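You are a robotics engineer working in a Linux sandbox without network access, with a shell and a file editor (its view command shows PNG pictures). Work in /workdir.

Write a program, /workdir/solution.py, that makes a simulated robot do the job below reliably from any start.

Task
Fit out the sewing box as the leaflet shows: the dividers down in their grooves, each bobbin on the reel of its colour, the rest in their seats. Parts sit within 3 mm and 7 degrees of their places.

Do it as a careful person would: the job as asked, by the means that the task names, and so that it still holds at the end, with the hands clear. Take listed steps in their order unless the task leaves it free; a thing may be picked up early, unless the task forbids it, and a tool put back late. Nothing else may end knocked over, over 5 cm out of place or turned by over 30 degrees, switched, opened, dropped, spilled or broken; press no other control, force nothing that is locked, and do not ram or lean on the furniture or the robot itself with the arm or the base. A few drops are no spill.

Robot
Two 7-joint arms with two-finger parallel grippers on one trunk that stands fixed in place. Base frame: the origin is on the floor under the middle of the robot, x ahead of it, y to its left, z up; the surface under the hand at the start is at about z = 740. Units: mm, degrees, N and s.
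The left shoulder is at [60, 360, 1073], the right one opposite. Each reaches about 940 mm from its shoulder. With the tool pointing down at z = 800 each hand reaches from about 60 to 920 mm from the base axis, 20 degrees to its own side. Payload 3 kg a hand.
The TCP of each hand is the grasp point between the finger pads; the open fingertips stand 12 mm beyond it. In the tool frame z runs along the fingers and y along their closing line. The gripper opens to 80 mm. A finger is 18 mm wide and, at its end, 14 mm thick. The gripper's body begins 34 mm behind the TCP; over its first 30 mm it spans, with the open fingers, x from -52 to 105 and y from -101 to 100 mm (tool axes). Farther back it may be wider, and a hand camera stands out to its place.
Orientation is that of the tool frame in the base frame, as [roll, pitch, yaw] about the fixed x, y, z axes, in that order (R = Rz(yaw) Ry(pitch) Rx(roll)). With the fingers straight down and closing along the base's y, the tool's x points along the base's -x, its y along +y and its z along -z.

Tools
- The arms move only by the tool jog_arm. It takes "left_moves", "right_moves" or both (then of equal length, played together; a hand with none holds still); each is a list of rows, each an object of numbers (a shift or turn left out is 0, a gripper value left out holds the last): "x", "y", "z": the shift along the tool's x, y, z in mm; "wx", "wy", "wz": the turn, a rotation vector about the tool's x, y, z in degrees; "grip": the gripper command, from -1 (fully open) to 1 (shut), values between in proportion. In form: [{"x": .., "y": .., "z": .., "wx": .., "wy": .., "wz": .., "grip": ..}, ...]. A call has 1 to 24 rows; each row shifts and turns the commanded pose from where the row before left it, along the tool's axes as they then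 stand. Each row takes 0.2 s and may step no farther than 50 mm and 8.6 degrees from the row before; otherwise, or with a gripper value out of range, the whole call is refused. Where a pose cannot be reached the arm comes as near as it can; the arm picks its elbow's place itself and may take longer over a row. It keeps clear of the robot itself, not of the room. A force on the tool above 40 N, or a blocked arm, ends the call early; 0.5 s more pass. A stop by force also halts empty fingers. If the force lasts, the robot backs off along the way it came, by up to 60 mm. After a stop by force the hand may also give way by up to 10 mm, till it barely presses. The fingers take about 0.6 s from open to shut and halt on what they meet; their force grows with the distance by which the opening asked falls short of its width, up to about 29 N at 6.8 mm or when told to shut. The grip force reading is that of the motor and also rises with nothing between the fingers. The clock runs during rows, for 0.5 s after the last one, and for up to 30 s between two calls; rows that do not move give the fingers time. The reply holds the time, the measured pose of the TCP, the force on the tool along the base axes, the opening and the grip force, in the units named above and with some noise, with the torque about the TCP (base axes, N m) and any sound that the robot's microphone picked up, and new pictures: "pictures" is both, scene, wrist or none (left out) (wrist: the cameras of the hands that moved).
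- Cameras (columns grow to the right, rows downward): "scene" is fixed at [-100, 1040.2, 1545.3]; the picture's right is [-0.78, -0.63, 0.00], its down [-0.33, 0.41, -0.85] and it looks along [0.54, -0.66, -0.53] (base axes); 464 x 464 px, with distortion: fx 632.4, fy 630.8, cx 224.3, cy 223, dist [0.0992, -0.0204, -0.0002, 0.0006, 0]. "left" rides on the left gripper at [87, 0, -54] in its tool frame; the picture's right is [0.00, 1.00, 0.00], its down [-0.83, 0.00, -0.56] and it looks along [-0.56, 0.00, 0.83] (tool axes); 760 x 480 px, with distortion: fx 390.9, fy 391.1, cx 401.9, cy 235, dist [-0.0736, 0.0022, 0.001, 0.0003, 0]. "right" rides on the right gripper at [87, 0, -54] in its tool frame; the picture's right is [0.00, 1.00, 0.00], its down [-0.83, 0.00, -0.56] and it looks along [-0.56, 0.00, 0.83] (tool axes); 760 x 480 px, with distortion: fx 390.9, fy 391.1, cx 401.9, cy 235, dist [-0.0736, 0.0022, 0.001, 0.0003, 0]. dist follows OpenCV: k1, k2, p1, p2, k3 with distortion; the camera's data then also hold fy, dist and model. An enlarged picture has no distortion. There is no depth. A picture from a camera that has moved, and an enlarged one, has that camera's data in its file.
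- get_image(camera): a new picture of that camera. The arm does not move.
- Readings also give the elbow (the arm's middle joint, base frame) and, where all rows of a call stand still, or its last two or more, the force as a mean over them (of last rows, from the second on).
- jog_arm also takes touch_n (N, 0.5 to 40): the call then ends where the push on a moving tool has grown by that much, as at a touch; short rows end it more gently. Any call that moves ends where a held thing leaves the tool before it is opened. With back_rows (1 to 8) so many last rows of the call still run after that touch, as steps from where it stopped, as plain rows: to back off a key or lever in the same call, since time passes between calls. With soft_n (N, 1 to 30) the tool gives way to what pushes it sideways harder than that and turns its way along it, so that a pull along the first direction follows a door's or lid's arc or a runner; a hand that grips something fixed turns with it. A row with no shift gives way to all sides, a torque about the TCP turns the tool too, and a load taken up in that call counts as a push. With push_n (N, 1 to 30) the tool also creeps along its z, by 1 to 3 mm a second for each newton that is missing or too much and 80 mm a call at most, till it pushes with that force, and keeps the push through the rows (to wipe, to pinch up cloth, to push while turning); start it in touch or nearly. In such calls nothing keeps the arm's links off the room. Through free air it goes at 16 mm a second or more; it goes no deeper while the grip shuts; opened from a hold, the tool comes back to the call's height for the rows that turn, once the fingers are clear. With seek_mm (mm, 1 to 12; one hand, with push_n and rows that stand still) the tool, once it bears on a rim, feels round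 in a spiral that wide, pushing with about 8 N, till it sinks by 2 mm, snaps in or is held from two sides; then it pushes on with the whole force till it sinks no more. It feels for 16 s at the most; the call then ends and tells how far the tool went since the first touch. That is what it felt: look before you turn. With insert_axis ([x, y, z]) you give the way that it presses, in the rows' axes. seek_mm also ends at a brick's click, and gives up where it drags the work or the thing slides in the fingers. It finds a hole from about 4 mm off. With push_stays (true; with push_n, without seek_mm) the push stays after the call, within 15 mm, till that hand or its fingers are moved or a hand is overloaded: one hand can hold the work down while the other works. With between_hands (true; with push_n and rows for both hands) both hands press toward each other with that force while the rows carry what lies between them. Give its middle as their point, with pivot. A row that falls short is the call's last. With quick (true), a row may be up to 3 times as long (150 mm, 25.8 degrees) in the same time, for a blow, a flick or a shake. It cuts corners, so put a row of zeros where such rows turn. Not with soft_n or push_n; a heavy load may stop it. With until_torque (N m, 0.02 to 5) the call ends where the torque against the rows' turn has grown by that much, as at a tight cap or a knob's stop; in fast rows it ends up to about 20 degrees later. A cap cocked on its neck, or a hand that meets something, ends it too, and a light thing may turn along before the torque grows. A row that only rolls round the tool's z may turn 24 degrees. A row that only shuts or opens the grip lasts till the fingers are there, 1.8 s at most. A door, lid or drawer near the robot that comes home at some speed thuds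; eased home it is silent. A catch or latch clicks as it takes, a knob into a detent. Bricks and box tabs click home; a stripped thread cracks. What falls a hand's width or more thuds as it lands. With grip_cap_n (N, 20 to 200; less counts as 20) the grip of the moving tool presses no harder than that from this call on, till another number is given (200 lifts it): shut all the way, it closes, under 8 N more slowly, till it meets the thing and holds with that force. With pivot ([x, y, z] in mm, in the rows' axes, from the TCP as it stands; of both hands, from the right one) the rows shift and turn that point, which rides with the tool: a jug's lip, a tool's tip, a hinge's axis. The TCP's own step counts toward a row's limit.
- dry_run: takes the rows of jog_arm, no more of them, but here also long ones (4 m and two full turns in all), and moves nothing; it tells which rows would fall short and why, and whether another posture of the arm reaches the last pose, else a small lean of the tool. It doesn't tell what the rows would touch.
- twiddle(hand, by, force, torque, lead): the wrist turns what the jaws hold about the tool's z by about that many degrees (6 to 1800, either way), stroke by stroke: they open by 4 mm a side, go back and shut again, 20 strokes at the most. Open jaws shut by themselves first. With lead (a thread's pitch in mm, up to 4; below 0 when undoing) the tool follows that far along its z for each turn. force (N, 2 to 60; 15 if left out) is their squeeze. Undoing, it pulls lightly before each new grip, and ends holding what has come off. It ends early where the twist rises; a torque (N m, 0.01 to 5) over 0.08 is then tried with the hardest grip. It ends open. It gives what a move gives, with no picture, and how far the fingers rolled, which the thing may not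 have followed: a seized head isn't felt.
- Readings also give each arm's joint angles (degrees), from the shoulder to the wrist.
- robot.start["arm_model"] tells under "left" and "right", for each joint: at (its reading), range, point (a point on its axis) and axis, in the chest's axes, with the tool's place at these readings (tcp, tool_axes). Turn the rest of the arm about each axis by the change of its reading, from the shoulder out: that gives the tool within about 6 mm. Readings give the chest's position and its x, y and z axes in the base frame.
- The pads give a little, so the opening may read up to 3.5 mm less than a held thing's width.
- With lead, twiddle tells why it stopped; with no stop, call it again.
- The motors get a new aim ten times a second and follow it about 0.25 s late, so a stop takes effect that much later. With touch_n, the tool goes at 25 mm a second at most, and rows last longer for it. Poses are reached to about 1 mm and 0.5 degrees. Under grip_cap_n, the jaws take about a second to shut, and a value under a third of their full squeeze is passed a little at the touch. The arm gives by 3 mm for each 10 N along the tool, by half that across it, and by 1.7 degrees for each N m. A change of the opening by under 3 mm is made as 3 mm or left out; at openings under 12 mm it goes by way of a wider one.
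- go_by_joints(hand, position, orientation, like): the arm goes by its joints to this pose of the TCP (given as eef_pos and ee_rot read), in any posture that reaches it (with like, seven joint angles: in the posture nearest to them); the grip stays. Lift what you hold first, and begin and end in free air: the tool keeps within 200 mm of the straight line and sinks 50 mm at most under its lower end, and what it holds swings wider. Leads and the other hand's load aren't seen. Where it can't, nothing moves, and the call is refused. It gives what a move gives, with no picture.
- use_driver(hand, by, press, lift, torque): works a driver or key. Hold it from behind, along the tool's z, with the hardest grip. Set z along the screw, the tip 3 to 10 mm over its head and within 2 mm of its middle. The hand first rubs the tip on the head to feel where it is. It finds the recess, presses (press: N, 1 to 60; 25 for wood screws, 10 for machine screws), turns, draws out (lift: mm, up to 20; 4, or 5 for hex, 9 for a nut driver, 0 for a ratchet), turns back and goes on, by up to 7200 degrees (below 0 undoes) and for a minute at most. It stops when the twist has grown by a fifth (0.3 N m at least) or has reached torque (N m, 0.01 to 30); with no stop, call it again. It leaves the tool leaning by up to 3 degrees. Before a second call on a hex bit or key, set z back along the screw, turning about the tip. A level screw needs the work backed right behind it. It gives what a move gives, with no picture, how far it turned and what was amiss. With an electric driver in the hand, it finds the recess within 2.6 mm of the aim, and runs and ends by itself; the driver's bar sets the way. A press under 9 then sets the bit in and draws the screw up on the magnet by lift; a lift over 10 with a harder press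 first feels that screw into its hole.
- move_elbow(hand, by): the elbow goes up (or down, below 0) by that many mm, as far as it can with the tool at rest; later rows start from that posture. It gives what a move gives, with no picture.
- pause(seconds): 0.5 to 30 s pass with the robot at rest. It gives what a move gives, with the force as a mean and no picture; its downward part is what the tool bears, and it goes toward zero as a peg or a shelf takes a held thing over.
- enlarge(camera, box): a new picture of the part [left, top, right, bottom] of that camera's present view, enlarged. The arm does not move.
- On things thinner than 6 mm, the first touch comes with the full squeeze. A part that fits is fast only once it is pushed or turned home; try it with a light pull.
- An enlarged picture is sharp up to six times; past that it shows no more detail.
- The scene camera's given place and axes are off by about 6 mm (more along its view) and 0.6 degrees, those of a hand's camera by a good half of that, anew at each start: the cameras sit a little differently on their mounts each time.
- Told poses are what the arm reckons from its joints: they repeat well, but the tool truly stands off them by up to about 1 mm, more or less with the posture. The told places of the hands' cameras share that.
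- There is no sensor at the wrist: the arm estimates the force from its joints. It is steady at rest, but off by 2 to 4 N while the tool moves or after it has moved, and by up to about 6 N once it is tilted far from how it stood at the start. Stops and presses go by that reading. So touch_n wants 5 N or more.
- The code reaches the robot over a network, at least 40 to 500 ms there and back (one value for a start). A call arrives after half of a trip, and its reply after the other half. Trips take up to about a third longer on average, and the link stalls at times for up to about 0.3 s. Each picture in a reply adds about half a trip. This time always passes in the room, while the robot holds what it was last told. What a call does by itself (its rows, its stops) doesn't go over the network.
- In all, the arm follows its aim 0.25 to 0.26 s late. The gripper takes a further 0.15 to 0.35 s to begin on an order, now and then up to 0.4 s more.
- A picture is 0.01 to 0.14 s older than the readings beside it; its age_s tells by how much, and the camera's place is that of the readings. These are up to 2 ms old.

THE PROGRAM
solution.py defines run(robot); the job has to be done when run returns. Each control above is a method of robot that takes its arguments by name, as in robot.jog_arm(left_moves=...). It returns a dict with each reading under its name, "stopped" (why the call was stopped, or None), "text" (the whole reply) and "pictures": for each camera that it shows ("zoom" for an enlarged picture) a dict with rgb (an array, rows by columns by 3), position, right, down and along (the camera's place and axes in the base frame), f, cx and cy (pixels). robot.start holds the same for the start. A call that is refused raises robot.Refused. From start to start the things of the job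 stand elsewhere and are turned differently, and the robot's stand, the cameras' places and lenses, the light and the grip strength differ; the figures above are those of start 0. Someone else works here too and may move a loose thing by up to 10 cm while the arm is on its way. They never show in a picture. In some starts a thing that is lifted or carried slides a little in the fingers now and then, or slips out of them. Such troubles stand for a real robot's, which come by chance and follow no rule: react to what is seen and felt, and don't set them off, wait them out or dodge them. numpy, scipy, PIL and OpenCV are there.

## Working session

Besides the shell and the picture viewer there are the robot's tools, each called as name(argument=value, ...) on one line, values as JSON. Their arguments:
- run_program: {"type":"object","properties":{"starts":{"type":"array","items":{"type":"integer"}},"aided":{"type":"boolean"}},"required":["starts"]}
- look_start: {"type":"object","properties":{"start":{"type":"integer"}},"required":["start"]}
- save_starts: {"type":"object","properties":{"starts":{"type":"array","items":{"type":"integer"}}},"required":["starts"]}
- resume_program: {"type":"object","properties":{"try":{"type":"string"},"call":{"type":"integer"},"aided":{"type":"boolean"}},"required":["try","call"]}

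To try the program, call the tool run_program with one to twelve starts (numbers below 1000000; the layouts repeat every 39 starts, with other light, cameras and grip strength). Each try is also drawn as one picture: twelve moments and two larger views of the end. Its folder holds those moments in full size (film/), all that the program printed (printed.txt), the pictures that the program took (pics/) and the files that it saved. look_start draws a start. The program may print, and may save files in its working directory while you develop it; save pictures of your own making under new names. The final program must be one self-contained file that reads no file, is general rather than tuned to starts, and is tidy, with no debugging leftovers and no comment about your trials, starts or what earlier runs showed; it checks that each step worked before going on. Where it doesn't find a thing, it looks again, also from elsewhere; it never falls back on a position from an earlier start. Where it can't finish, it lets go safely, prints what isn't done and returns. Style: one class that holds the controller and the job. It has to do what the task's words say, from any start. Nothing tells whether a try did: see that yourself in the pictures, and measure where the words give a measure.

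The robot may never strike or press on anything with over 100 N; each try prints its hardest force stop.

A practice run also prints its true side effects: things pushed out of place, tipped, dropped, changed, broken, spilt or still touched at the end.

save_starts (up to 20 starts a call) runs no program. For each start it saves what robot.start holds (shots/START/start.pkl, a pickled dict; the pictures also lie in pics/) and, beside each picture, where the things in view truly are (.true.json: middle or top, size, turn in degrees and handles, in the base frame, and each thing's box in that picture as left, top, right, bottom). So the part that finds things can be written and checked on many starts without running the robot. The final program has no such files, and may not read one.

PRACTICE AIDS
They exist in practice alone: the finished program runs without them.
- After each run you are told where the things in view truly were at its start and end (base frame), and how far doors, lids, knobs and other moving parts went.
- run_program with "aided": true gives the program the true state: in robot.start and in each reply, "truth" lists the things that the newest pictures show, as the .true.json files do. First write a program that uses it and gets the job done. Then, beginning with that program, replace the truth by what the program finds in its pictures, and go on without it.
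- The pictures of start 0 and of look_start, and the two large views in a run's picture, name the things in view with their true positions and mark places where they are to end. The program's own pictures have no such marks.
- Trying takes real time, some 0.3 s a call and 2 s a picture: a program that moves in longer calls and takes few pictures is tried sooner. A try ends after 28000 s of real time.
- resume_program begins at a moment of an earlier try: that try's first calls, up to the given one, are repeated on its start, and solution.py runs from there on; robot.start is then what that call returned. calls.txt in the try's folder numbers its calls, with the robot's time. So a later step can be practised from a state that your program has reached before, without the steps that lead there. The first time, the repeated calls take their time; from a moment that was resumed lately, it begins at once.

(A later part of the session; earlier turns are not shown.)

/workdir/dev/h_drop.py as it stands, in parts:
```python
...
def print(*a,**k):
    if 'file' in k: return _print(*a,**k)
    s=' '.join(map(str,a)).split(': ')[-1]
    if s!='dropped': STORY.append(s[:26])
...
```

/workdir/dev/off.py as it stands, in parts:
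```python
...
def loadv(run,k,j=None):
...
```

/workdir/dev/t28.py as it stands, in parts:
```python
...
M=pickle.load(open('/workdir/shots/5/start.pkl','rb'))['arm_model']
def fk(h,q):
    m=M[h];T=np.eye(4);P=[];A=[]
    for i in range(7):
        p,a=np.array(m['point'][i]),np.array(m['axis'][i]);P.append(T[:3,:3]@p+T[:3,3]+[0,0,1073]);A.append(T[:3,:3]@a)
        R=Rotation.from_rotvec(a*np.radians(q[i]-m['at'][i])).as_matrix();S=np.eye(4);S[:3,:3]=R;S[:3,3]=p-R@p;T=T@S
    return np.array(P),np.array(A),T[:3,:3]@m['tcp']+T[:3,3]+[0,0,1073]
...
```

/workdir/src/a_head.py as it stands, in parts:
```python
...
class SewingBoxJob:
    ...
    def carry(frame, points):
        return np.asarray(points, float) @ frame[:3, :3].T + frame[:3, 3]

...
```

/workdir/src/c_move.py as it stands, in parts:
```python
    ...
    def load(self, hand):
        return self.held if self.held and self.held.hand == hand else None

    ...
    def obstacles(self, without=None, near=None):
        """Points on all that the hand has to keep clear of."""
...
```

```bash
cd /workdir && cat src/d_job.py; cat dev/debug.py dev/h_drop.py dev/c1.py dev/build.py
```

```text
    # ---------------------------------------------------------------- looking around

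    def overview(self, shift=0):
        spots = {"left": ((490, 150, 20), (530, 450, 20), (780, 450, 30), (780, 150, 30)),
                 "right": ((520, -280, 20), (490, -40, 20), (780, -40, 30), (780, -280, 30))}
        views = []
        for hand in spots:
            for x, y, slant in spots[hand]:
                target = np.array([x - shift, y + shift, TABLE])
                views.append(self.look(hand, self.view_pose(hand, target, 420, 0, 34 - slant), opening=80))
        return views

    def look_round(self, spot, distance, hand=None):
        hand = hand or min(SHOULDER, key=lambda hand: np.linalg.norm(SHOULDER[hand] - spot))
        turns = (70, 0, -70) if hand == "left" else (-70, 0, 70)
        return [self.look_at(hand, np.r_[spot[:2], TABLE + 10], distance, 25, turn) for turn in turns]

    def survey(self):
        """Find the box, learn from it how the cameras sit, and then find all parts."""
        for shift in (0, 50, -50):
            views = self.overview(shift)
            self.box = self.find_box(views)
            if self.box is not None:
                break
        else:
            raise RuntimeError("the box was not found")
        self.map_table(views)
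        for hand, turns in (("right", (-50, 50, 0)), ("left", (0, 85, -90))):
            close = [self.look_at(hand, self.box[:3, 3], 310, 30, turn) for turn in turns]
            self.find_pads(close)
            self.box, _ = self.align(close, self.box_edges, self.box, (10, 10, 0.3, 0, 0, 3), (12, 8, 5, 3, 2), calibrate=True)
        self.map_table(views)
        self.find_parts(views)
        if any(part.frame is None for part in self.parts):
            self.find_parts(views + self.overview(-30))
        self.map_rack(views)

    def find_parts(self, views):
        self.find_dividers([part for part in self.parts if not part.round], views)
        for part in sorted(self.parts, key=lambda part: -part.middle[2]):
            if part.round:
                score, frame = self.find_round(part, self.without_bigger(part, views))
                part.frame = frame if score > 0.45 else None

    def search(self, part, views):
        """The part's frame in whatever stance the views show it, or None."""
        if part.round:
            views = self.without_bigger(part, views)
            score, frame = self.find_round(part, views)
            if score < 0.8:
                fallen = self.find_fallen_round(part, views)
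                if fallen[0] > score + 0.08:
                    score, frame = fallen
        else:
            score, frame = self.find_fallen_divider(part, views)
        return frame if score > 0.45 else None

    def find_again(self, part, attempt):
        """Look round the part's last place and, failing that, over the whole table, until the
        part is seen from near by. Returns whether it turns out to sit in its place."""
        self.check_box(self.look_at("left", self.box[:3, 3], 330))
        searched_all = False
        for distance in (340, 290, 290, 290):
            if part.frame is None and not searched_all:
                part.frame, searched_all = self.search(part, self.overview(20 * (attempt % 3))), True
            if part.frame is None:
                break
            spot = self.carry(part.frame, part.middle)
            part.frame = self.search(part, self.look_round(spot, distance))
            if part.frame is not None and np.linalg.norm((self.carry(part.frame, part.middle) - spot)[:2]) < 110:
                break
        seat = self.box @ part.seat
        if part.frame is None or np.linalg.norm((part.frame - seat)[:3, 3]) < 8:
            if self.sits(part, self.look_round(seat[:3, 3], 290)):
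                return True
        if part.frame is None:
            raise RuntimeError("it was not found")
        return False

    def pinpoint(self, part, view):
        """The part's frame from a close view."""
        frame = part.frame
        if part.round:
            score, frame = self.climb(part, frame, [view], (3, 3, 0, 0, 0, 0))
            if score > 0.45:
                return self.align([view], self.part_edges(part), frame, (2, 2, 0, 0, 0, 0), (4, 2))[0]
        else:
            axes = self.frame(0, (self.heading(frame[:, 0]), 0, 0))[:3, :3]
            for aside, turn in product((0, 7, -7), (0, 4, -4)):
                start = self.nudged(frame, np.r_[0, aside, 0, 0, 0, turn], axes)
                fitted, met = self.align([view], self.part_edges(part), start, (5, 3, 0, 0, 0, 2), (12, 8, 4, 2), axes)
                if met > 0.6:
                    return fitted
        raise RuntimeError("it is not where it was")

    def check_box(self, view):
        frame, met = self.align([view], self.box_edges, self.box, (1, 1, 0, 0, 0, 0.3), (8, 4, 2))
        if met < 0.25:
            views = self.look_round(self.box[:3, 3], 360, view.hand)
            frame = self.find_box(views)
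            if frame is None:
                raise RuntimeError("the box is not where it was")
            frame = max((frame, frame @ self.frame(0, (180, 0, 0))), key=lambda frame: frame[:3, 0] @ self.box[:3, 0])
            frame = self.align(views, self.box_edges, frame, (3, 3, 0, 0, 0, 1), (4, 2))[0]
        self.box = frame
        for part in self.parts:
            if part.done:
                part.frame = self.box @ part.seat

    def check_held(self, view):
        """Measure how the held part lies in the tool. Returns whether it lies about as before."""
        part, axes, edges = self.held.part, view.tool[:3, :3], self.part_edges(self.held.part)
        before = view.tool @ self.held.grasp
        if part.round:
            frame, met = self.align([view], edges, before, (1, 0.5, 0.5, 0.3, 0.5, 0), (6, 4, 2), axes)
        else:
            frame = self.align([view], edges, before, (0, 1, 0, 0, 0, 0.5), (9, 6, 3), axes)[0]
            frame = self.slide_to_marks(part, view, frame)
            frame, met = self.align([view], edges, frame, (0.5, 0.5, 0, 0, 0, 0.3), (3, 2), axes)
        self.held.grasp = np.linalg.inv(view.tool) @ frame
        return met > 0.5 and np.linalg.norm(frame - before) < (2 if part.round else 1.3)

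    def sits(self, part, views):
        """Whether the views show the part's outline and colours in its place."""
        seat = self.box @ part.seat
        frame, met = self.align(views, self.part_edges(part), seat, (1, 1, 0, 0, 0, 0), (4, 2))
        return met + self.likeness(part, frame, views) > 0.7 and np.linalg.norm(frame - seat) < 2.5

    def inspect(self):
        """Look the box over once more; what isn't seen in its place gets a closer look."""
        views = self.look_round(self.box[:3, 3], 340, "left")
        for part in self.parts:
            if part.done and not self.sits(part, views):
                part.done = self.sits(part, self.look_round(part.frame[:3, 3], 290))

    # ---------------------------------------------------------------- handling

    def pick(self, part, planner):
        """Take the part after a close look, in the way that the planner gives."""
        for _ in range(3):
            plan = planner(part)
            if plan is None:
                raise RuntimeError("no hand can get at it")
            hand, pose, grasp = plan
            opening = self.opening_for(part, grasp)
            if part.round:
                view = self.look(hand, self.raised(pose, max(60, part.hold + 15)), opening=opening)
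            else:
                back = np.r_[self.carry(self.tool(pose), (part.length / 2 - 60, 0, -120)), pose[3:]]
                view = self.look(hand, self.drawn_in(hand, back), opening=60)
            before, part.frame = part.frame, self.pinpoint(part, view)
            if np.linalg.norm(part.frame - before) < 4:
                break
        self.take(part, hand, self.pose_for(part, grasp, part.frame, pose[3]), opening)

    def take(self, part, hand, pose, opening, short=3):
        """Come down to the pose, shut the fingers on the part and lift it. If the other hand
        holds the part, that hand lets go and draws back. The way down may end so much short."""
        above = self.raised(pose, 45)
        self.travel(hand, above, opening=opening)
        near = self.raised(pose, 5)
        if not self.jog(hand, self.between(above, near, 5) + self.between(near, pose, 1.3) + [pose], touch_n=8):
            self.feel(hand, pose, 1.3, 12)
        if self.measured(hand)[2] > pose[2] + short:
            raise RuntimeError("the fingers met something on the way down")
        width = self.grip(hand, 0)
        grasp = self.squared(part, np.linalg.inv(self.tool(self.measured(hand))) @ part.frame, width)
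        if width < 0.6 or abs(width + 1 - np.ptp(self.carry(grasp, part.hull)[:, 1])) > 6:
            raise RuntimeError("the fingers did not get hold of it")
        giver, self.held = self.held, SimpleNamespace(part=part, hand=hand, grasp=grasp, width=width, ready=False)
        if giver:
            self.grip(giver.hand, giver.width + 16)
            self.go(giver.hand, np.r_[self.carry(self.tool(self.aim[giver.hand]), -120 * UP), self.aim[giver.hand][3:]])
        self.go(hand, above)

    def squared(self, part, grasp, width):
        """The grasp after the pads have centred the part and turned it square to them."""
        axis = grasp[:3, 2 if part.round or width > 12 else 1]
        square = axis * ((1, 0, 1) if part.round and abs(axis[1]) < 0.7 else (0, 1, 0))
        turn = Rotation.align_vectors([square], [axis])[0].as_rotvec(degrees=True)
        grasp = self.nudged(grasp, np.r_[0, 0, 0, turn], pivot=np.linalg.inv(grasp)[:3, 3])
        grasp[1, 3] -= self.carry(grasp, part.middle)[1]
        return grasp

    def release(self, frame, rise=60):
        """Let go and rise. Returns a view of the part."""
        held, self.held = self.held, None
        held.part.frame = frame
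        self.grip(held.hand, max(held.width + 7, 12))
        return self.look(held.hand, self.raised(self.aim[held.hand], rise))

    def set_down(self):
        """Put the held part on a bare spot of the table."""
        part, hand = self.held.part, self.held.hand
        pose, frame = self.plan_rest()
        self.travel(hand, self.raised(pose, 25))
        self.feel(hand, self.raised(pose, -8), 1.5, 7)
        self.release(self.frame(np.r_[self.carry(frame, part.middle)[:2], TABLE]) if part.round else frame)

    def drag(self, hand, pose, shift):
        self.travel(hand, self.raised(pose, 30), opening=0)
        self.feel(hand, self.raised(pose, -4), 1.5, 7)
        if self.aim[hand][2] > pose[2] + 5:
            raise RuntimeError("the fingers met something on the way down")
        self.jog(hand, [self.raised(self.aim[hand], -2)], pressing=True)
        self.feel(hand, self.aim[hand] + np.r_[shift, 0, 0, 0], 4, 15)
        self.go(hand, self.raised(self.measured(hand), 50))

    def pass_over(self, part):
        """Take a flat divider with the right hand, turn it upright and give it to the left."""
        self.pick(part, lambda part: self.plan_flat(part, part.frame))
        place = (self.frame(HANDOVER) @ np.linalg.inv(self.held.grasp))[:3, 3]
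        self.travel("right", np.r_[place, 0, 0, 0])
        self.go("right", np.r_[place, 0, 0, 90])
        part.frame = self.held_frame()
        self.pick(part, self.plan_passing)

    def fetch(self, part):
        """Get the part into a hand as it is to go into the box. A fallen part may first have to
        be righted, or laid where it can be taken; then no hand holds it yet."""
        middle = self.carry(part.frame, part.middle)
        flat = not part.round and middle[2] < TABLE + 5.5
        if flat:
            along = part.frame[:3, 0] * np.sign(np.cross(part.frame[:3, 0], part.frame[:3, 2])[2])
            part.frame = self.frame(np.r_[middle[:2], TABLE + 2], (self.heading(along), 0, -90)) @ self.frame(-part.middle)
        if self.tilt(part.frame) < (6 if part.round else 25) and self.plan_standing(part):
            self.pick(part, self.plan_standing)
            self.held.ready = True
        elif flat and self.plan_flat(part, part.frame):
            self.pass_over(part)
            self.held.ready = True
        elif plan := self.plan_rescue(part):
            self.take(part, *plan, short=6)
        else:
            self.drag(*self.plan_drag(part))

    def square_up(self):
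        """Stand the held divider on the box's rim. That turns it level between the fingers and
        tells how low it hangs; if it has slid up or down, the fingers take hold anew."""
        part, hand = self.held.part, self.held.hand
        self.held.grasp[:3, :3] = np.rint(self.held.grasp[:3, :3])
        self.held.grasp[:, 3] = self.plain_grasp(part)[:, 3]
        options = []
        for side in (1, -1):
            across = side * np.abs(part.seat[:2, 1]) * np.add(BOX_OUTER, BOX_INNER) / 2
            rim = self.box @ self.frame(np.r_[across, BOX_TOP], self.angles(part.seat))
            gap, pose = self.plan(hand, part, self.held.grasp, rim, 12, 4)
            if gap > 0:
                options.append((min(gap, 8) - np.linalg.norm((pose - self.aim[hand])[:3]) / 500, pose))
        if not options:
            return
        pose = max(options, key=lambda option: option[0])[1]
        self.travel(hand, self.raised(pose, 30))
        if not self.feel(hand, self.raised(pose, -16), 2, 12):
            raise RuntimeError("it did not come to stand on the rim")
        if abs(self.measured(hand)[2] - pose[2]) > 2:
            held, self.held = self.held, None
            self.grip(hand, 12)
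            self.jog(hand, [pose, pose])
            self.held = held
            self.grip(hand, 0)
        self.held.grasp[2, 3] += self.measured(hand)[2] - pose[2]

    def line_up(self, pose, tolerance):
        """Go to the pose, and try again until the arm comes to rest near enough to it."""
        part, hand = self.held.part, self.held.hand
        lever = 0 if part.round else part.length / 2
        self.travel(hand, pose)
        for _ in range(6):
            error = self.measured(hand) - pose
            if np.linalg.norm(error[:2]) + lever * abs(np.radians(error[3])) < tolerance:
                break
            self.go(hand, self.raised(pose, 4), pose)

    def insert(self, depth):
        """Lower the held part from above its seat. Returns how high over it the part stops."""
        part, hand = self.held.part, self.held.hand
        mouth = self.aim[hand]
        if part.round:
            entered, near, beyond = (self.raised(mouth, -by) for by in (min(9, depth - 3), depth - 3, depth + 4))
            poses = self.between(mouth, entered, 1.5) + self.between(entered, near, 5) + self.between(near, beyond, 1.5)
            self.jog(hand, poses, touch_n=7)
        else:
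            self.work_in(hand, mouth)
            self.feel(hand, self.raised(mouth, -depth - 4), 2, 8)
        return (self.held_frame() - self.box @ part.seat)[2, 3]

    def work_in(self, hand, mouth):
        """Lower a divider with a small circling motion that sweeps a little lengthwise, so that
        each end finds its groove."""
        along, across = self.tool(mouth)[:3, :2].T
        poses = [self.raised(mouth, -2)]
        for row, share in enumerate(np.linspace(0, 1, 43)):
            angle, size = np.radians(60 * row), min(0.5 + 2 * share, 1, 3.5 - 3 * share)
            ahead = 0.6 * size * np.cos(angle) + 1.6 * np.sin(2 * np.pi * share)
            shift = ahead * along + 1.2 * size * np.sin(angle) * across
            poses.append(self.raised(mouth, -3 - 4.5 * share) + np.r_[shift, 0, 0, 0])
        self.jog(hand, poses + [self.raised(mouth, -8)], pressing=True)

    def press_home(self, part, hand):
        """Press on a divider with the shut fingertips. Returns whether it is right down."""
        pose = self.aim[hand].copy()
        pose[2] = part.frame[2, 3] + DIVIDER_HEIGHT + FINGERTIP
        self.go(hand, self.raised(pose, 15), opening=0)
        self.feel(hand, self.raised(pose, -8), 1.5, 12)
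        return self.measured(hand)[2] < pose[2] + 2

    def seat(self):
        """Bring the held part into its seat. Returns False if this hold will not do. A divider
        that sticks deep in its grooves counts as in, for pulling on it could lift the box."""
        part, hand = self.held.part, self.held.hand
        depth = part.entry - part.seat[2, 3] + 3
        for attempt in range(1 if part.round else 6):
            if attempt:
                self.square_up()
            gap, pose = self.plan(hand, part, self.held.grasp, self.box @ part.seat, part.width + 5, 4)
            if gap < 0:
                return False
            view = self.look(hand, self.raised(pose, depth + (11 if part.round else 42)))
            unmoved = self.check_held(view)
            self.check_box(view)
            if unmoved if part.round else attempt:
                self.line_up(self.raised(self.pose_for(part, self.held.grasp, self.box @ part.seat, pose[3]), depth), 0.8)
                if abs(self.insert(depth)) < (2 if part.round else 10):
                    return True
        return False

    def leave(self):
        """Let go of the part in its seat. Returns whether it is felt and seen to sit there."""
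        part, hand = self.held.part, self.held.hand
        view = self.release(self.box @ part.seat)
        pose = self.aim[hand]
        down = part.round or self.press_home(part, hand)
        if not part.round:
            view = self.look(hand, pose, opening=20)
        return down and self.sits(part, [view])

    # ---------------------------------------------------------------- the job

    def fit(self, part):
        """Work at one part until it is seen to sit in its place. Returns whether it does."""
        known = part.frame is not None
        for attempt in range(16):
            try:
                if not self.held:
                    self.untwist()
                    if not known and self.find_again(part, attempt):
                        return True
                    known = False
                    self.fetch(part)
                if self.held and self.held.ready and self.seat():
                    if self.leave():
                        return True
                elif self.held:
                    stood = part.round and self.held.ready
                    self.set_down()
                    known = stood
            except self.troubles as trouble:
                print(f"{part.name}: {trouble}")
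                self.back_off()
        return False

    def back_off(self):
        """Rise from wherever a hand has been stopped; empty fingers open a little first."""
        for hand in SHOULDER:
            with suppress(*self.troubles):
                if self.aim[hand][2] < TABLE + 140:
                    self.mishaps.append(self.aim[hand])
                    if not self.load(hand):
                        self.grip(hand, max(self.read[hand + "_width"] + 6, 12))
                    self.jog(hand, self.between(self.aim[hand], self.raised(self.aim[hand], 70), 20))

    def run(self):
        try:
            self.survey()
            for part in self.parts:
                part.done = self.fit(part)
                if not part.done:
                    break
                part.frame = self.box @ part.seat
            if self.held:
                self.set_down()
            self.inspect()
        except self.troubles as trouble:
            print(trouble)
            self.back_off()
        missing = [part.name for part in self.parts if not part.done]
        print("Not done: " + ", ".join(missing) if missing else "The box is fitted out.")


def run(robot):
    SewingBoxJob(robot).run()


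# ======================= debug wrapper (not part of the final program)
import pickle, time, traceback
np.set_printoptions(precision=2, suppress=True, linewidth=200)
class Rec:
    def __init__(s, r): s.r=r; s.start=r.start; s.Refused=r.Refused; s.n=0; s.job=None; s.t=0
    def __getattr__(s, name):
        def call(**k):
            o=getattr(s.r,name)(**k); s.n+=1; s.t=o.get('time',s.t)
            h='left' if 'left_moves' in k or k.get('hand')=='left' else 'right'
            opt={a:b for a,b in k.items() if not a.endswith('moves') and a!='pictures'}
            if name=='go_by_joints': say('by joints',h,o[h+'_joint angles'])
            if h+'_width' in o:
                extra=[l for l in o['text'].split('\n') if not l.startswith(('left','right','time','chest','stopped','stops so far','hardest press'))]
                stop=(o['stopped'] or '').replace('the force on the tool changed by as much as was asked; the commanded pose now lies on the row\'s line, as far along as the tool got','touch').replace('stopped in ','')
                log.write(f"#{s.n} t{s.t} {h[0]} n{len(k.get(h+'_moves',[]))} {opt or ''} p{o[h+'_eef_pos']} r{o[h+'_ee_rot']} F{o[h+'_force']} T{o[h+'_wrist_torque']} w{o[h+'_width']} {stop} {extra or ''}\n")
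                if extra or stop and not stop.endswith('touch'): say('  !',stop[:60],extra or '')
            if o.get('pictures') or 'truth' in o: s.truth=o.get('truth')
            return o
        return call
log=open('log.txt','w',buffering=1)
def say(*a):
    print(f'#{R.n}',*a); print('   ',*a,file=log)
def note(*a): print('   ',*a,file=log)
def six(f): return np.r_[f[:3,3],Rotation.from_matrix(f[:3,:3]).as_rotvec(degrees=True)]
def dif(a,b,ax=np.eye(3)): return np.r_[ax.T@(b-a)[:3,3],ax.T@Rotation.from_matrix(b[:3,:3]@a[:3,:3].T).as_rotvec(degrees=True)]
def state(j): return dict(aim=j.aim,mount=j.mount,told_mount=j.told_mount,table_colour=j.table_colour,box=j.box,held=j.held and (j.held.part.name,j.held.grasp),parts={p.name:(p.frame,p.done) for p in j.parts})
def wrap(name,fn):
    if hasattr(SewingBoxJob,name):
        old=getattr(SewingBoxJob,name); setattr(SewingBoxJob,name,lambda j,*a,**k:fn(old,j,*a,**k))
def w_view(old,j,hand,pic):
    pickle.dump((hand,{**pic,'rgb':cv2.imencode('.png',pic['rgb'])[1]},{k:v for k,v in j.read.items() if k not in('pictures','arm_model')},state(j)),open(f'v{R.n:03d}.pkl','wb'))
    return old(j,hand,pic)
wrap('make_view',w_view)
def w_align(old,j,views,e,f,spread,reaches,axes=np.eye(3),**k):
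    o=old(j,views,e,f,spread,reaches,axes,**k); print(f'      align {sys._getframe(2).f_code.co_name}',dif(f,o[0],axes),round(o[1],2),file=log); return o
import sys
ALIGN=SewingBoxJob.align;wrap('align',w_align)
def w_take(old,j,p,h,pose,o,**k):
    print('      take',p.name,h,pose,round(o,1),file=log); return old(j,p,h,pose,o,**k)
wrap('take',w_take)
def w_sits(old,j,p,v):
    o=old(j,p,v);s=j.box@p.seat;f,met=ALIGN(j,v,j.part_edges(p),s,(1,1,0,0,0,0),(4,2));who=sys._getframe(2).f_code.co_name
    print('      sits',p.name,o,len(v),who,'|',round(met,2),round(j.likeness(p,f,v),2),round(np.linalg.norm(f-s),2),file=log)
    if o==(who=='find_again'): say('sits',o,p.name,who)
    return o
wrap('sits',w_sits)
def truth_of(j,p,near):
    key=p.name.replace('first ','').replace('second ','').split()
    c=[t for t in j.read.get('truth') or [] if all(k in t['name'] for k in key)]
    return min(c,key=lambda t:np.linalg.norm(t['centre']-near),default=None)
def w_again(old,j,p,a):
    try: return old(j,p,a)
    finally:
        if p.frame is not None:
            m=j.carry(p.frame,p.middle);t=truth_of(j,p,m);note('found',p.name,m.round(),'tilt',round(j.tilt(p.frame)),*(['true',t['centre'],t['tilt']] if t else []))
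wrap('find_again',w_again)
def w_held(old,j,v):
    p=j.held.part;f=v.tool@j.held.grasp;mid=j.carry(f,p.middle);t=truth_of(j,p,mid)
    if t:
        d=v.tool[:3,:3].T@(t['centre']-mid)
        print('      true',d,t['tilt'],file=log)
        if np.linalg.norm(d)>2.5 or t['tilt']>1: say('SLID',p.name,d.round(1),t['tilt'])
    g=j.held.grasp.copy();o=old(j,v);print('      fit',o,dif(g,j.held.grasp),file=log)
    if not o and p.round: say('hold unsure',p.name)
    return o
wrap('check_held',w_held)
def w_fit(old,j,p,*a):
    pickle.dump((state(j),j.table,j.room,j.clutter),open(f's{R.n:03d}.pkl','wb'))
    print('=====',p.name,R.n,file=log); t=R.t; o=old(j,p,*a); o or say(p.name,o,round(R.t-t),'s'); return o
wrap('fit',w_fit)
def w_say(n):
    def f(old,j,*a,**k): say(n); return old(j,*a,**k)
    wrap(n,f)
for n in('set_down','pass_over','drag'): w_say(n)
def w_ins(old,j,*a,**k):
    s=j.box@j.held.part.seat; b=j.box[:3,:3]; e0=dif(s,j.held_frame(),b); o=old(j,*a,**k)
    print('      insert',round(o,1),'from',e0,'to',dif(s,j.held_frame(),b),file=log)
    if abs(o)>2: say('insert stopped at',round(o,1))
    return o
wrap('insert',w_ins)
def w_press(old,j,p,h):
    o=old(j,p,h);print('      pressed',o,round(j.measured(h)[2]-p.frame[2,3]-38,1),file=log);o or say('not down');return o
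wrap('press_home',w_press)
def w_sq(old,j):
    g=j.held.grasp.copy();old(j);print('      squared',dif(g,j.held.grasp)[2].round(1),file=log)
wrap('square_up',w_sq)
def w_survey(old,j):
    if RESUME:
        st,j.table,j.room,j.clutter=pickle.loads(RESUME); restore(j,st); return
    old(j); say('survey',six(j.box),[p.name for p in j.parts if p.frame is None])
def restore(j,st):
    for k in('aim','mount','told_mount','table_colour','box'): setattr(j,k,st[k])
    for p in j.parts: p.frame,p.done=st['parts'][p.name]
wrap('survey',w_survey)
RESUME=None
#HOOK
def run(robot):
    global R
    R=Rec(robot); t=time.time()
    try: SewingBoxJob(R).run()
    except Exception: traceback.print_exc(file=sys.stdout)
    say('end',R.t,'cpu',round(time.process_time()))
# practice hook: let go of chosen parts in mid-carry
import random
DROPS={}; STORY=[]
def w_travel(old,j,hand,goal,**k):
    h=j.load(hand)
    if h and h.part.name in DROPS and sys._getframe(2).f_code.co_name=='look' and np.linalg.norm((goal-j.aim[hand])[:2])>60 and h.ready:
        share=DROPS.pop(h.part.name);a=j.aim[hand].copy();a[2]=max(TABLE+PIN_TOP+h.part.hold+(15 if h.part.round else 22),a[2]);b=goal.copy();b[2]=a[2]
        j.go(hand,a);way=[j.drawn_in(hand,p) for p in j.between(a,a+(b-a)*share,35)]
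        n=max(len(way)-3,0)
        if n: j.jog(hand,way[:n])
        note('DROP',h.part.name,round(share,2));j.jog(hand,way[n:],opening=min(h.width+12,80))
        h.part.frame=j.frame(np.r_[j.aim[hand][:2],TABLE-50]);j.held=None
        raise RuntimeError('dropped')
    return old(j,hand,goal,**k)
wrap('travel',w_travel)
_print=print
def print(*a,**k):
    if 'file' in k: return _print(*a,**k)
    s=' '.join(map(str,a)).split(': ')[-1]
    if s!='dropped': STORY.append(s[:26])
def say(*a): note(*a); STORY.append(' '.join(map(str,a))[:30].replace('  ! ','!'))
def w_again2(old,j,p,a):
    try: return old(j,p,a)
    finally:
        if p.frame is not None:
            m=j.carry(np.linalg.inv(j.box),j.carry(p.frame,p.middle));STORY.append('@%d,%d,%d/%d'%(*m,j.tilt(p.frame)))
wrap('find_again',w_again2)
def w_run(old,j):
    rng=random.Random(str(j.read['left_eef_pos'])+SEED)
    for p in j.parts:
        if any(w in p.name for w in WHICH): DROPS[p.name]=rng.uniform(LOW,1)
    j.survey()
    for p in j.parts:
        if not any(w in p.name for w in ONLY) or p.name.endswith('bobbin') and not j.parts[j.parts.index(p)-5].done: continue
        STORY.clear();n=R.n;p.done=j.fit(p)
        if p.done: p.frame=j.box@p.seat
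        elif j.held:
            try: j.set_down()
            except j.troubles: j.release(None)
        if STORY or not p.done: _print(f'#{n}',p.name,'ok' if p.done else 'FAIL',R.n-n,' '.join(STORY)[:230])
    STORY.clear();j.inspect();_print('missing',[p.name for p in j.parts if not p.done and any(w in p.name for w in ONLY)])
wrap('run',w_run)
SEED='a';LOW=0.3;WHICH=['reel','bobbin','thimble','tube','cushion','tape'];ONLY=WHICH+['divider']
import sys,glob
s=''.join(open(f).read() for f in sorted(glob.glob('/workdir/src/*.py')))
if 'final' not in sys.argv:
    s+=open('/workdir/dev/debug.py').read().replace('#HOOK',''.join(open(a).read() for a in sys.argv[1:]))
compile(s,'s','exec');open('/workdir/solution.py','w').write(s);print(len(s.split('\n')),'lines')
```

```bash
cd /workdir && cat dev/t28.py; echo ------; cat dev/t29.py; echo -----; cat dev/t21.py; echo ----; cat dev/off.py; echo ---; cat dev/t27.py; cat dev/lg.sh; ls runs | tr '\n' ' '
```

```text
from off import *
M=pickle.load(open('/workdir/shots/5/start.pkl','rb'))['arm_model']
def fk(h,q):
    m=M[h];T=np.eye(4);P=[];A=[]
    for i in range(7):
        p,a=np.array(m['point'][i]),np.array(m['axis'][i]);P.append(T[:3,:3]@p+T[:3,3]+[0,0,1073]);A.append(T[:3,:3]@a)
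        R=Rotation.from_rotvec(a*np.radians(q[i]-m['at'][i])).as_matrix();S=np.eye(4);S[:3,:3]=R;S[:3,3]=p-R@p;T=T@S
    return np.array(P),np.array(A),T[:3,:3]@m['tcp']+T[:3,3]+[0,0,1073]
if __name__=='__main__':
  j=job(0)
  for f in sorted(glob.glob('/workdir/runs/02[4678]*/v*.pkl')+glob.glob('/workdir/runs/030*/v*.pkl')):
    h,p,r,s=pickle.load(open(f,'rb'));R=Rotation.from_euler('xyz',r[h+'_ee_rot'],degrees=True).as_matrix();t=np.degrees(np.arccos(-R[2,2]))
    if t>28:
        q=r[h+'_joint angles'];P,A,tcp=fk(h,q);pos=np.array(r[h+'_eef_pos']);al=R[:,2];w=pos-207*al-SHOULDER[h];ac=w-al*(w@al);w=w-88*ac/np.linalg.norm(ac)+SHOULDER[h]
        print(f[14:-4],h[0],pos.round(),round(t),'J456',np.round(q[3:6]),'wrist',(P[5]-pos).round(),'model',(w-pos).round(),'j6z',A[5][2].round(2))
------
from off import *
import re,ast
def cases(run):
    last=[];out=[]
    have={int(f[-7:-4]) for f in glob.glob(f'/workdir/runs/{run}/v*.pkl')}
    for l in open(f'/workdir/runs/{run}/log.txt'):
        m=re.match(r'#(\d+) t',l)
        if m and int(m[1]) in have: last.append(int(m[1]))
        m=re.match(r'\s+found (.*?) \[(.*?)\] tilt (\d+)( true (\[.*\]) (\d+))?',l)
        if m and 'divider' not in m[1]: out.append((m[1],last[-3:],m[5] and np.array(ast.literal_eval(m[5])),m[6] and int(m[6])))
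    return out
if __name__=='__main__':
  for run in sys.argv[1:]:
    seen=None
    for name,ks,c,t in cases(run):
        if seen is not None and c is not None and name==seen[0] and np.abs(c-seen[1]).max()<2: continue
        seen=(name,c) if c is not None else None
        j,v=loadv(run,ks[0]);vs=[v]+[loadv(run,k,j)[1] for k in ks[1:]];p=j.P[name];t0=time.time()
        f=j.search(p,vs);m=None if f is None else j.carry(f,p.middle)
        print(run[-7:],ks[0],name,'true',c,t,'->',None if f is None else ((m-c).round(1) if c is not None else m.round(),round(j.tilt(f))),round(time.time()-t0,1),'s',flush=True)
-----
from off import *
seen=set()
for f in sorted(glob.glob('/workdir/runs/0[12][0-9]*/s01[89].pkl'))[::-1]:
    s=int(f.split('start')[1].split('/')[0])
    if s in seen: continue
    seen.add(s);st,table,room,clutter=pickle.load(open(f,'rb'));j=job(0);j.box=st['box']
    j.table=np.zeros(j.map_cells(0).shape[:2],bool);j.table[:len(table)]=table;j.map_surroundings()
    for p in j.parts: p.frame=st['parts'][p.name][0]
    out=[];t=time.time()
    for p in j.parts:
        if p.frame is None: continue
        pl=j.plan_standing(p)
        if pl is None: out.append((p.name,None))
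        else:
            h,pose,g=pl;c=min(j.clearance(j.raised(pose,b),p.width+14,j.clutter) for b in(0,30,60,100))
            if pose[4]>30 or c<7 or abs(g[1,3])>1: out.append(f'{p.name} {h[0]}{pose[[0,1,3,4]].round()} o{g[1,3]:.0f} c{c:.0f} r{j.spare_reach(h,pose):.0f}')
        p.frame=j.box@p.seat
    print(s,len(j.clutter),round(time.time()-t,1),*out,sep='; ')
----
import sys,glob,pickle,time,numpy as np,cv2
np.set_printoptions(precision=2,suppress=True,linewidth=200)
src=''.join(open(f).read() for f in sorted(glob.glob('/workdir/src/*.py')))
S={};exec(compile(src,'core','exec'),S);globals().update({k:v for k,v in S.items() if not k.startswith('__')})
allt=pickle.load(open('/workdir/allt.pkl','rb'))
def job(s):
    return SewingBoxJob(SimpleNamespace(Refused=KeyError,start=pickle.load(open(f'/workdir/shots/{s%39}/start.pkl','rb'))))
def view8(j,s,k):
    h,p,r=pickle.load(open(f'/workdir/runs/008_start{s}/p{k:02d}.pkl','rb'));j.read.update(r);return j.make_view(h,p)
PAL=np.array([(90,120,150),(220,220,210),(200,160,100),(90,50,30),(230,30,30),(240,120,190),(110,40,200),(40,160,255),(0,190,170),(40,170,40),(250,230,0)],np.uint8)
from PIL import Image, ImageDraw
def loadv(run,k,j=None):
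    h,p,r,st=pickle.load(open(f'/workdir/runs/{run}/v{k:03d}.pkl','rb'));p['rgb']=cv2.imdecode(p['rgb'],1)
    if j is None:
        j=job(0)
        for a in('aim','mount','told_mount','table_colour','box'): setattr(j,a,st[a])
        for q in j.parts: q.frame,q.done=st['parts'][q.name]
        j.P={q.name:q for q in j.parts}
        if st['held']: j.held=SimpleNamespace(part=j.P[st['held'][0]],grasp=st['held'][1])
        ss=sorted(glob.glob(f'/workdir/runs/{run}/s*.pkl'))
        ss=[s for s in ss if 'solution' not in s]
        if ss: _,j.table,j.room,j.clutter=pickle.load(open(ss[0],'rb'))
    j.read.update(r);v=j.make_view(h,p);v.rgb=p['rgb'];return j,v
def over(j,v,pts,size=500,centre=None,half=None,extra=()):
    """crop round the points, with them drawn"""
    u=j.project(v,pts)[j.visible(v,pts)]
    c=(u.min(0)+u.max(0))/2 if centre is None else np.array(centre,float);half=half or (u.max(0)-u.min(0)).max()/2+15
    k=size/2/half;A=np.array([[-k,0,size/2+k*c[0]],[0,-k,size/2+k*c[1]]]);im=cv2.warpAffine(v.rgb,A,(size,size),flags=cv2.INTER_CUBIC)
    for P,col in((pts,(255,255,0)),*extra):
        for q in j.project(v,P)[j.visible(v,P)]@A[:,:2].T+A[:,2]: cv2.circle(im,(int(q[0]*16),int(q[1]*16)),20,col,-1,cv2.LINE_AA,4)
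    return im
def sheet(ims,cols):
    ims=list(ims)+[ims[0]*0]*(-len(ims)%cols)
    Image.fromarray(np.vstack([np.hstack(ims[i:i+cols]) for i in range(0,len(ims),cols)])).save('/workdir/pics/a.png')
def epts(j,p,v,f): return j.carry(f,j.part_edges(p)(v,f,j.carry(np.linalg.inv(f),j.camera(v)[:3,3]))[:,:3])
def dif(a,b,ax=np.eye(3)): return np.r_[ax.T@(b-a)[:3,3],ax.T@Rotation.from_matrix(b[:3,:3]@a[:3,:3].T).as_rotvec(degrees=True)]
---
from t24 import *
import collections
from scipy.spatial import KDTree
rng=np.random.default_rng(int(sys.argv[1]));C=collections.Counter();t0=time.time()
runs=[r.split('/')[-1] for r in glob.glob('/workdir/runs/028*')];J={}
for n in range(int(sys.argv[2])):
    run=runs[rng.integers(len(runs))]
    if run not in J:
        j,_=loadv(run,2);st,j.table,j.room,j.clutter=pickle.load(open(sorted(glob.glob(f'/workdir/runs/{run}/s[0-9]*.pkl'))[0],'rb'));J[run]=j,st
    j,st=J[run];j.box=st['box'];j.mount=st['mount'];k=rng.integers(3,17);p=j.parts[k]
    for i,q in enumerate(j.parts): q.done=i<k;q.frame=j.box@q.seat if q.done else st['parts'][q.name][0]
    inside=rng.random()<.6;ob=j.obstacles(p);ob=np.vstack([ob]+[j.carry(q.frame,q.points[::3]) for q in j.parts if q.done]);T=KDTree(ob[:,:2][ob[:,2]>740+(13 if inside else 1)])
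    from scipy.spatial import Delaunay
    for _ in range(3000):
        ang=(rng.uniform(0,360),rng.choice([0,90,90,180] if 'tube' not in p.name else [90]),0);f=j.frame(0,ang);f[2,3]=740+12*inside-j.carry(f,p.hull)[:,2].min()
        xy=rng.uniform(-1,1,2)*((125,70) if inside else (175,120))
        if not inside and (abs(xy)<(145,90)).all(): continue
        f[:2,3]+=j.carry(j.box,np.r_[xy,0])[:2]-j.carry(f,p.middle)[:2];P=j.carry(f,p.points[::3])[:,:2];d=T.query(P)[0].min()
        if 1.2<d<(4 if rng.random()<.9 else 99): break
    else: continue
    p.frame=f;t=time.time()
    r='stand' if j.tilt(f)<6 and j.plan_standing(p) else 'rescue' if (pl:=j.plan_rescue(p)) else None
    if not r:
        try: h,pose,sh=j.plan_drag(p);r='drag' if j.leeway(h,pose,0,j.obstacles(p))>0 else 'drag?'
        except RuntimeError: r='none'
    C[p.name.split()[-1],'in' if inside else 'out',r]+=1
    if r not in('stand','rescue'): print(p.name,xy.round(),round((ang[0]-j.heading(j.box[:,0]))%360),ang[1],r,round(time.time()-t,1))
for k in sorted(C): print(k,C[k])
print(time.time()-t0)
#!/bin/bash
# lg.sh RUN from to : compact log
sed -n "/^#$2 /,/^#$3 /p" /workdir/runs/$1/log.txt | grep -v "align \(find_fallen\|sits\|check_box\|check_held\)\|! *\['hardest" | sed "s/ F\[[^]]*\] T\[[^]]*\]//; s/\['hardest.*//; s/ t[0-9.]* / /; s/  */ /g" | cut -c1-130
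002_start1 004_start0 005_start0 006_start0 007_start0 008_start0 008_start10 008_start14 008_start20 008_start24 008_start25 008_start26 008_start27 008_start29 008_start32 008_start4 008_start9 009_start0 010_start0 011_start0 012_start0 012_start1 013_start1 013_start2 013_start3 013_start4 013_start5 013_start6 014_start10 014_start11 014_start12 014_start13 014_start14 014_start15 014_start17 014_start5 014_start6 014_start7 014_start8 014_start9 015_start14 016_start10 016_start11 016_start12 016_start13 016_start15 016_start16 016_start17 016_start7 016_start8 016_start9 017_start2 018_start7 019_start11 019_start18 019_start4 019_start9 020_start0 021_start0 022_start12 023_start2 024_start2 025_start12 026_start12 027_start17 028_start13 028_start14 028_start3 028_start34 028_start35 028_start38 028_start5 028_start8 029_start5 030_start20 
```

```bash
cd /workdir && cat runs/030_start20/printed.txt | cut -c1-330
```

```text
#18 long divider ok 46 it is not where it was @-144,-240,18/0
#102 red reel ok 23 @61,195,19/0
#125 yellow reel ok 44 @-52,162,13/84 set_down by joints left [3.5, -32.8, -2 @-32,148,19/0
#169 green reel ok 29 @-87,319,19/0
#198 blue reel ok 159 by joints right [-23.1, -36.2, it fell short @142,452,19/0 it fell short @143,451,19/0 it fell short @142,452,19/0 it fell short @143,452,19/0 it fell short @142,452,19/0 it fell short @142,452,19/0 it fell short @142,452,19/0 it 
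#357 purple reel ok 46 @-3,176,12/87 set_down it fell short set_down by joints right [-22.9, -36.3, @-15,148,19/0
#403 red bobbin ok 28 @-106,221,5/0
#431 yellow bobbin ok 27 @-179,283,5/0
#458 green bobbin ok 51 by joints right [-22.7, -36.5, it is not where it was @-181,64,5/0 @-156,44,10/61 set_down !row 11 (left hand): the ar ! ['hardest press of base,  ! ['hardest press of base,  ! ['hardest press of base,  ! ['hardest press of base, 
#509 blue bobbin ok 59 ! ['hardest press of base,  ! ['hardest press of base,  by joints left [3.5, -32.6, -2 ! ['hardest press of base,  ! ['hardest press of base,  ! ['hardest press of base,  ! ['hardest press of base,  ! ['hardest press of base,  ! [
#568 purple bobbin FAIL 178 ! ['hardest press of base,  ! ['hardest press of base,  ! ['hardest press of base,  ! ['hardest press of base,  ! ['hardest press of base,  ! ['hardest press of base,  ! ['hardest press of base,  ! ['hardest press of base,  ! ['ha
#746 thimble ok 51 ! ['hardest press of base,  ! ['hardest press of base,  ! ['hardest press of base,  ! ['hardest press of base,  ! ['hardest press of base,  ! ['hardest press of base,  ! ['hardest press of base,  ! ['hardest press of base,  ! ['ha
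#797 needle tube ok 40 ! ['hardest press of base,  ! ['hardest press of base,  ! ['hardest press of base,  ! ['hardest press of base,  ! ['hardest press of base,  ! ['hardest press of base,  ! ['hardest press of base,  ! ['hardest press of base,  ! ['ha
#837 pincushion ok 26 ! ['hardest press of base,  ! ['hardest press of base,  ! ['hardest press of base,  ! ['hardest press of base,  ! ['hardest press of base,  ! ['hardest press of base,  ! ['hardest press of base,  ! ['hardest press of base,  ! ['ha
#863 tape measure ok 25 ! ['hardest press of base,  ! ['hardest press of base,  ! ['hardest press of base,  ! ['hardest press of base,  ! ['hardest press of base,  ! ['hardest press of base,  ! ['hardest press of base,  ! ['hardest press of base,  ! ['ha
missing ['purple bobbin']
```

```bash
cd /workdir/dev && python3 t28.py 2>&1 | awk '{print}' | sort -t']' -k2 -n -r | head -24 | cut -c1-170; cd ..; dev/lg.sh 030_start20 487 500
```

```text
028_start13/v212 r [698. -20. 856.] 72 J456 [ 98. -46.  30.] wrist [-192.   28.  114.] model [-211.   20.   76.] j6z -0.77
030_start20/v823 l [500.  -8. 853.] 71 J456 [ 67. -44. 117.] wrist [ -41. -171.  141.] model [ -71. -179.  117.] j6z 0.44
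030_start20/v386 r [521.  19. 833.] 67 J456 [113.  -2.  42.] wrist [  17. -200.  102.] model [  17. -199.  104.] j6z 0.89
030_start20/v338 r [ 441. -122.  835.] 64 J456 [122. -46.  80.] wrist [-74. 136. 163.] model [-115.  140.  133.] j6z -0.37
030_start20/v151 l [540.  20. 835.] 64 J456 [115. -14.  41.] wrist [-176.  -64.  124.] model [-184.  -65.  112.] j6z 0.81
030_start20/v553 r [504.  16. 815.] 48 J456 [106.  54.  67.] wrist [  39. -113.  191.] model [  36. -152.  162.] j6z 0.44
030_start20/v539 l [480.  20. 824.] 46 J456 [ 94. -12.  84.] wrist [-11. -99. 202.] model [ -21. -106.  197.] j6z 0.3
028_start8/v140 r [ 910. -153.  817.] 46 J456 [ 56. -46.   6.] wrist [-185.  -88.   93.] model [-205.  -48.   80.] j6z -0.44
028_start8/v075 r [736.  39. 837.] 46 J456 [ 83. -82.   2.] wrist [-113. -120.  152.] model [-183.  -95.   89.] j6z -0.71
028_start8/v067 r [ 912. -153.  837.] 46 J456 [ 57. -56.  10.] wrist [-181.  -91.   98.] model [-204.  -47.   81.] j6z -0.48
028_start14/v111 r [ 636. -101.  838.] 46 J456 [ 114. -142.   16.] wrist [-85. -84. 190.] model [-191.  -84.   84.] j6z -0.49
028_start14/v103 r [ 920. -142.  838.] 46 J456 [ 50. -63.  15.] wrist [-182.  -90.   96.] model [-204.  -49.   81.] j6z -0.48
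027_start17/v217 r [702. -23. 823.] 46 J456 [69. 44. 71.] wrist [  -6. -136.  179.] model [  -7. -157.  161.] j6z 0.59
027_start17/v208 r [ 923. -190.  822.] 46 J456 [ 54. -52.  11.] wrist [-189.  -91.   81.] model [-204.  -46.   83.] j6z -0.16
030_start20/v494 l [743. 132. 846.] 41 J456 [111.   2. -10.] wrist [-193.   45.  106.] model [-192.   47.  108.] j6z 0.32
028_start34/v066 l [660. 420. 838.] 39 J456 [76. 23. 93.] wrist [ 47.  45. 215.] model [ 41.  64. 212.] j6z -0.11
028_start34/v062 l [615. 351. 858.] 38 J456 [94. 23. 86.] wrist [ 46.  41. 217.] model [ 41.  64. 212.] j6z -0.11
028_start34/v056 l [844.  12. 837.] 38 J456 [ 59. -47.  32.] wrist [-163.   55.  145.] model [-182.   36.  128.] j6z 0.58
028_start8/v114 r [583. 226. 846.] 30 J456 [ 76. -43.  41.] wrist [-117.  -78.  176.] model [-143.  -67.  160.] j6z -0.5
028_start8/v110 r [582. 226. 861.] 30 J456 [ 77. -42.  42.] wrist [-117.  -76.  177.] model [-143.  -66.  161.] j6z -0.5
028_start8/v105 r [886. -97. 837.] 30 J456 [ 56. -33.  29.] wrist [-162.  -77.  136.] model [-171.  -57.  135.] j6z -0.11
028_start14/v231 r [657. 194. 848.] 30 J456 [ 52. -44.  62.] wrist [-126.  -34.  183.] model [-143.  -25.  172.] j6z -0.5
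028_start14/v226 r [658. 194. 807.] 30 J456 [ 48. -45.  60.] wrist [-125.  -35.  184.] model [-141.  -26.  173.] j6z -0.5
028_start14/v221 r [ 877. -246.  835.] 30 J456 [ 62. -42.  43.] wrist [-148.   11.  170.] model [-158.   32.  157.] j6z -0.49
#487 l n18 p[665.8, 129.9, 800.6] r[180.0, 19.8, 20.1] w35.5 
#488 l n14 {'touch_n': 8} p[665.3, 129.5, 755.6] r[180.0, 19.8, 20.1] w35.5 
#489 l n1 p[665.3, 129.5, 755.7] r[180.0, 19.8, 20.1] w19.2 
#490 l n3 p[665.6, 129.8, 800.8] r[180.0, 19.8, 20.1] w19.2 
 set_down
#491 l n17 p[738.9, 140.3, 780.0] r[179.9, -39.8, 0.0] w19.2 
#492 l n22 {'touch_n': 7} p[742.9, 131.7, 785.6] r[179.4, -40.7, 0.3] w19.2 row 11 (left hand): the arm was blocked (forearm on so
 ! row 11 (left hand): the arm was blocked (forearm on somethin ['the left forearm leant on something, up to 46 N', 'hardest press
#493 l n1 p[742.9, 131.6, 785.6] r[179.4, -40.7, 0.3] w26.2 
#494 l n3 p[742.9, 131.5, 845.9] r[179.4, -40.7, 0.3] w26.2 
#495 l n24 p[453.4, 188.7, 969.4] r[-179.7, -10.3, 149.6] w79.5 
#496 l n5 p[440.6, 190.5, 974.3] r[-179.9, -9.2, 156.1] w79.5 
#497 l n16 p[698.5, 84.8, 992.7] r[179.9, -9.0, -127.9] w79.5 
#498 l n15 p[673.8, 160.1, 993.8] r[179.9, -9.2, 162.1] w79.5 
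#499 l n15 p[736.1, 209.3, 993.3] r[180.0, -9.2, 91.9] w79.5 
 found green bobbin [720. 132. 746.] tilt 0 true [720.0, 132.0, 746.0] 180
#500 l n16 p[720.2, 132.3, 814.8] r[180.0, 0.0, 160.1] w35.7 
```

```bash
cd /workdir/dev && grep -m1 "^#492 " ../runs/030_start20/log.txt | cut -c1-700; cat > t30.py <<'E'
from t28 import *
j,v=loadv('030_start20',494)
h,p,r,s=pickle.load(open('/workdir/runs/030_start20/v494.pkl','rb'))
q=r['left_joint angles'];P,A,tcp=fk('left',q);print(q,tcp,r['left_eef_pos']);print(P.round());print(A.round(2))
w=P[5]-[0,0,60.3];ob=j.obstacles();d=np.linalg.norm(ob-w,axis=1);print(w,d.min(),ob[d.argmin()],j.carry(np.linalg.inv(j.box),w))
print(M['left']['range'])
E
python3 t30.py
```

```text
#492 t1567.1 l n22 {'touch_n': 7} p[742.9, 131.7, 785.6] r[179.4, -40.7, 0.3] F[-2.5, 0.8, 0.1] T[-0.06, 0.04, -0.06] w19.2 row 11 (left hand): the arm was blocked (forearm on something outside); the commanded pose is now the measured one ['the left forearm leant on something, up to 46 N', 'hardest press of base, trunk or arm so far: 45 N']
[45.0, 45.9, -27.4, 110.6, 1.9, -9.5, -150.3] [743.07 131.76 845.8 ] [742.9, 131.5, 845.9]
[[  60.  360. 1073.]
 [  60.  360. 1073.]
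 [ 220.  200. 1293.]
 [ 283.  190. 1240.]
 [ 550.  177.  952.]
 [ 550.  177.  952.]
 [ 678.  132.  922.]]
[[ 0.    0.   -1.  ]
 [ 0.71  0.71  0.  ]
 [-0.51  0.51 -0.7 ]
 [ 0.4   0.85  0.33]
 [-0.53 -0.07  0.84]
 [ 0.38  0.87  0.32]
 [-0.65  0.01  0.76]]
[550.12 176.5  892.1 ] 97.49071245433036 [568.07 130.53 808.02] [-50.4   -8.73 152.08]
[[-164.0, 164.0], [-99.0, 99.0], [-164.0, 164.0], [6.0, 174.0], [-164.0, 164.0], [-33.0, 179.0], [-209.0, 119.0]]
```

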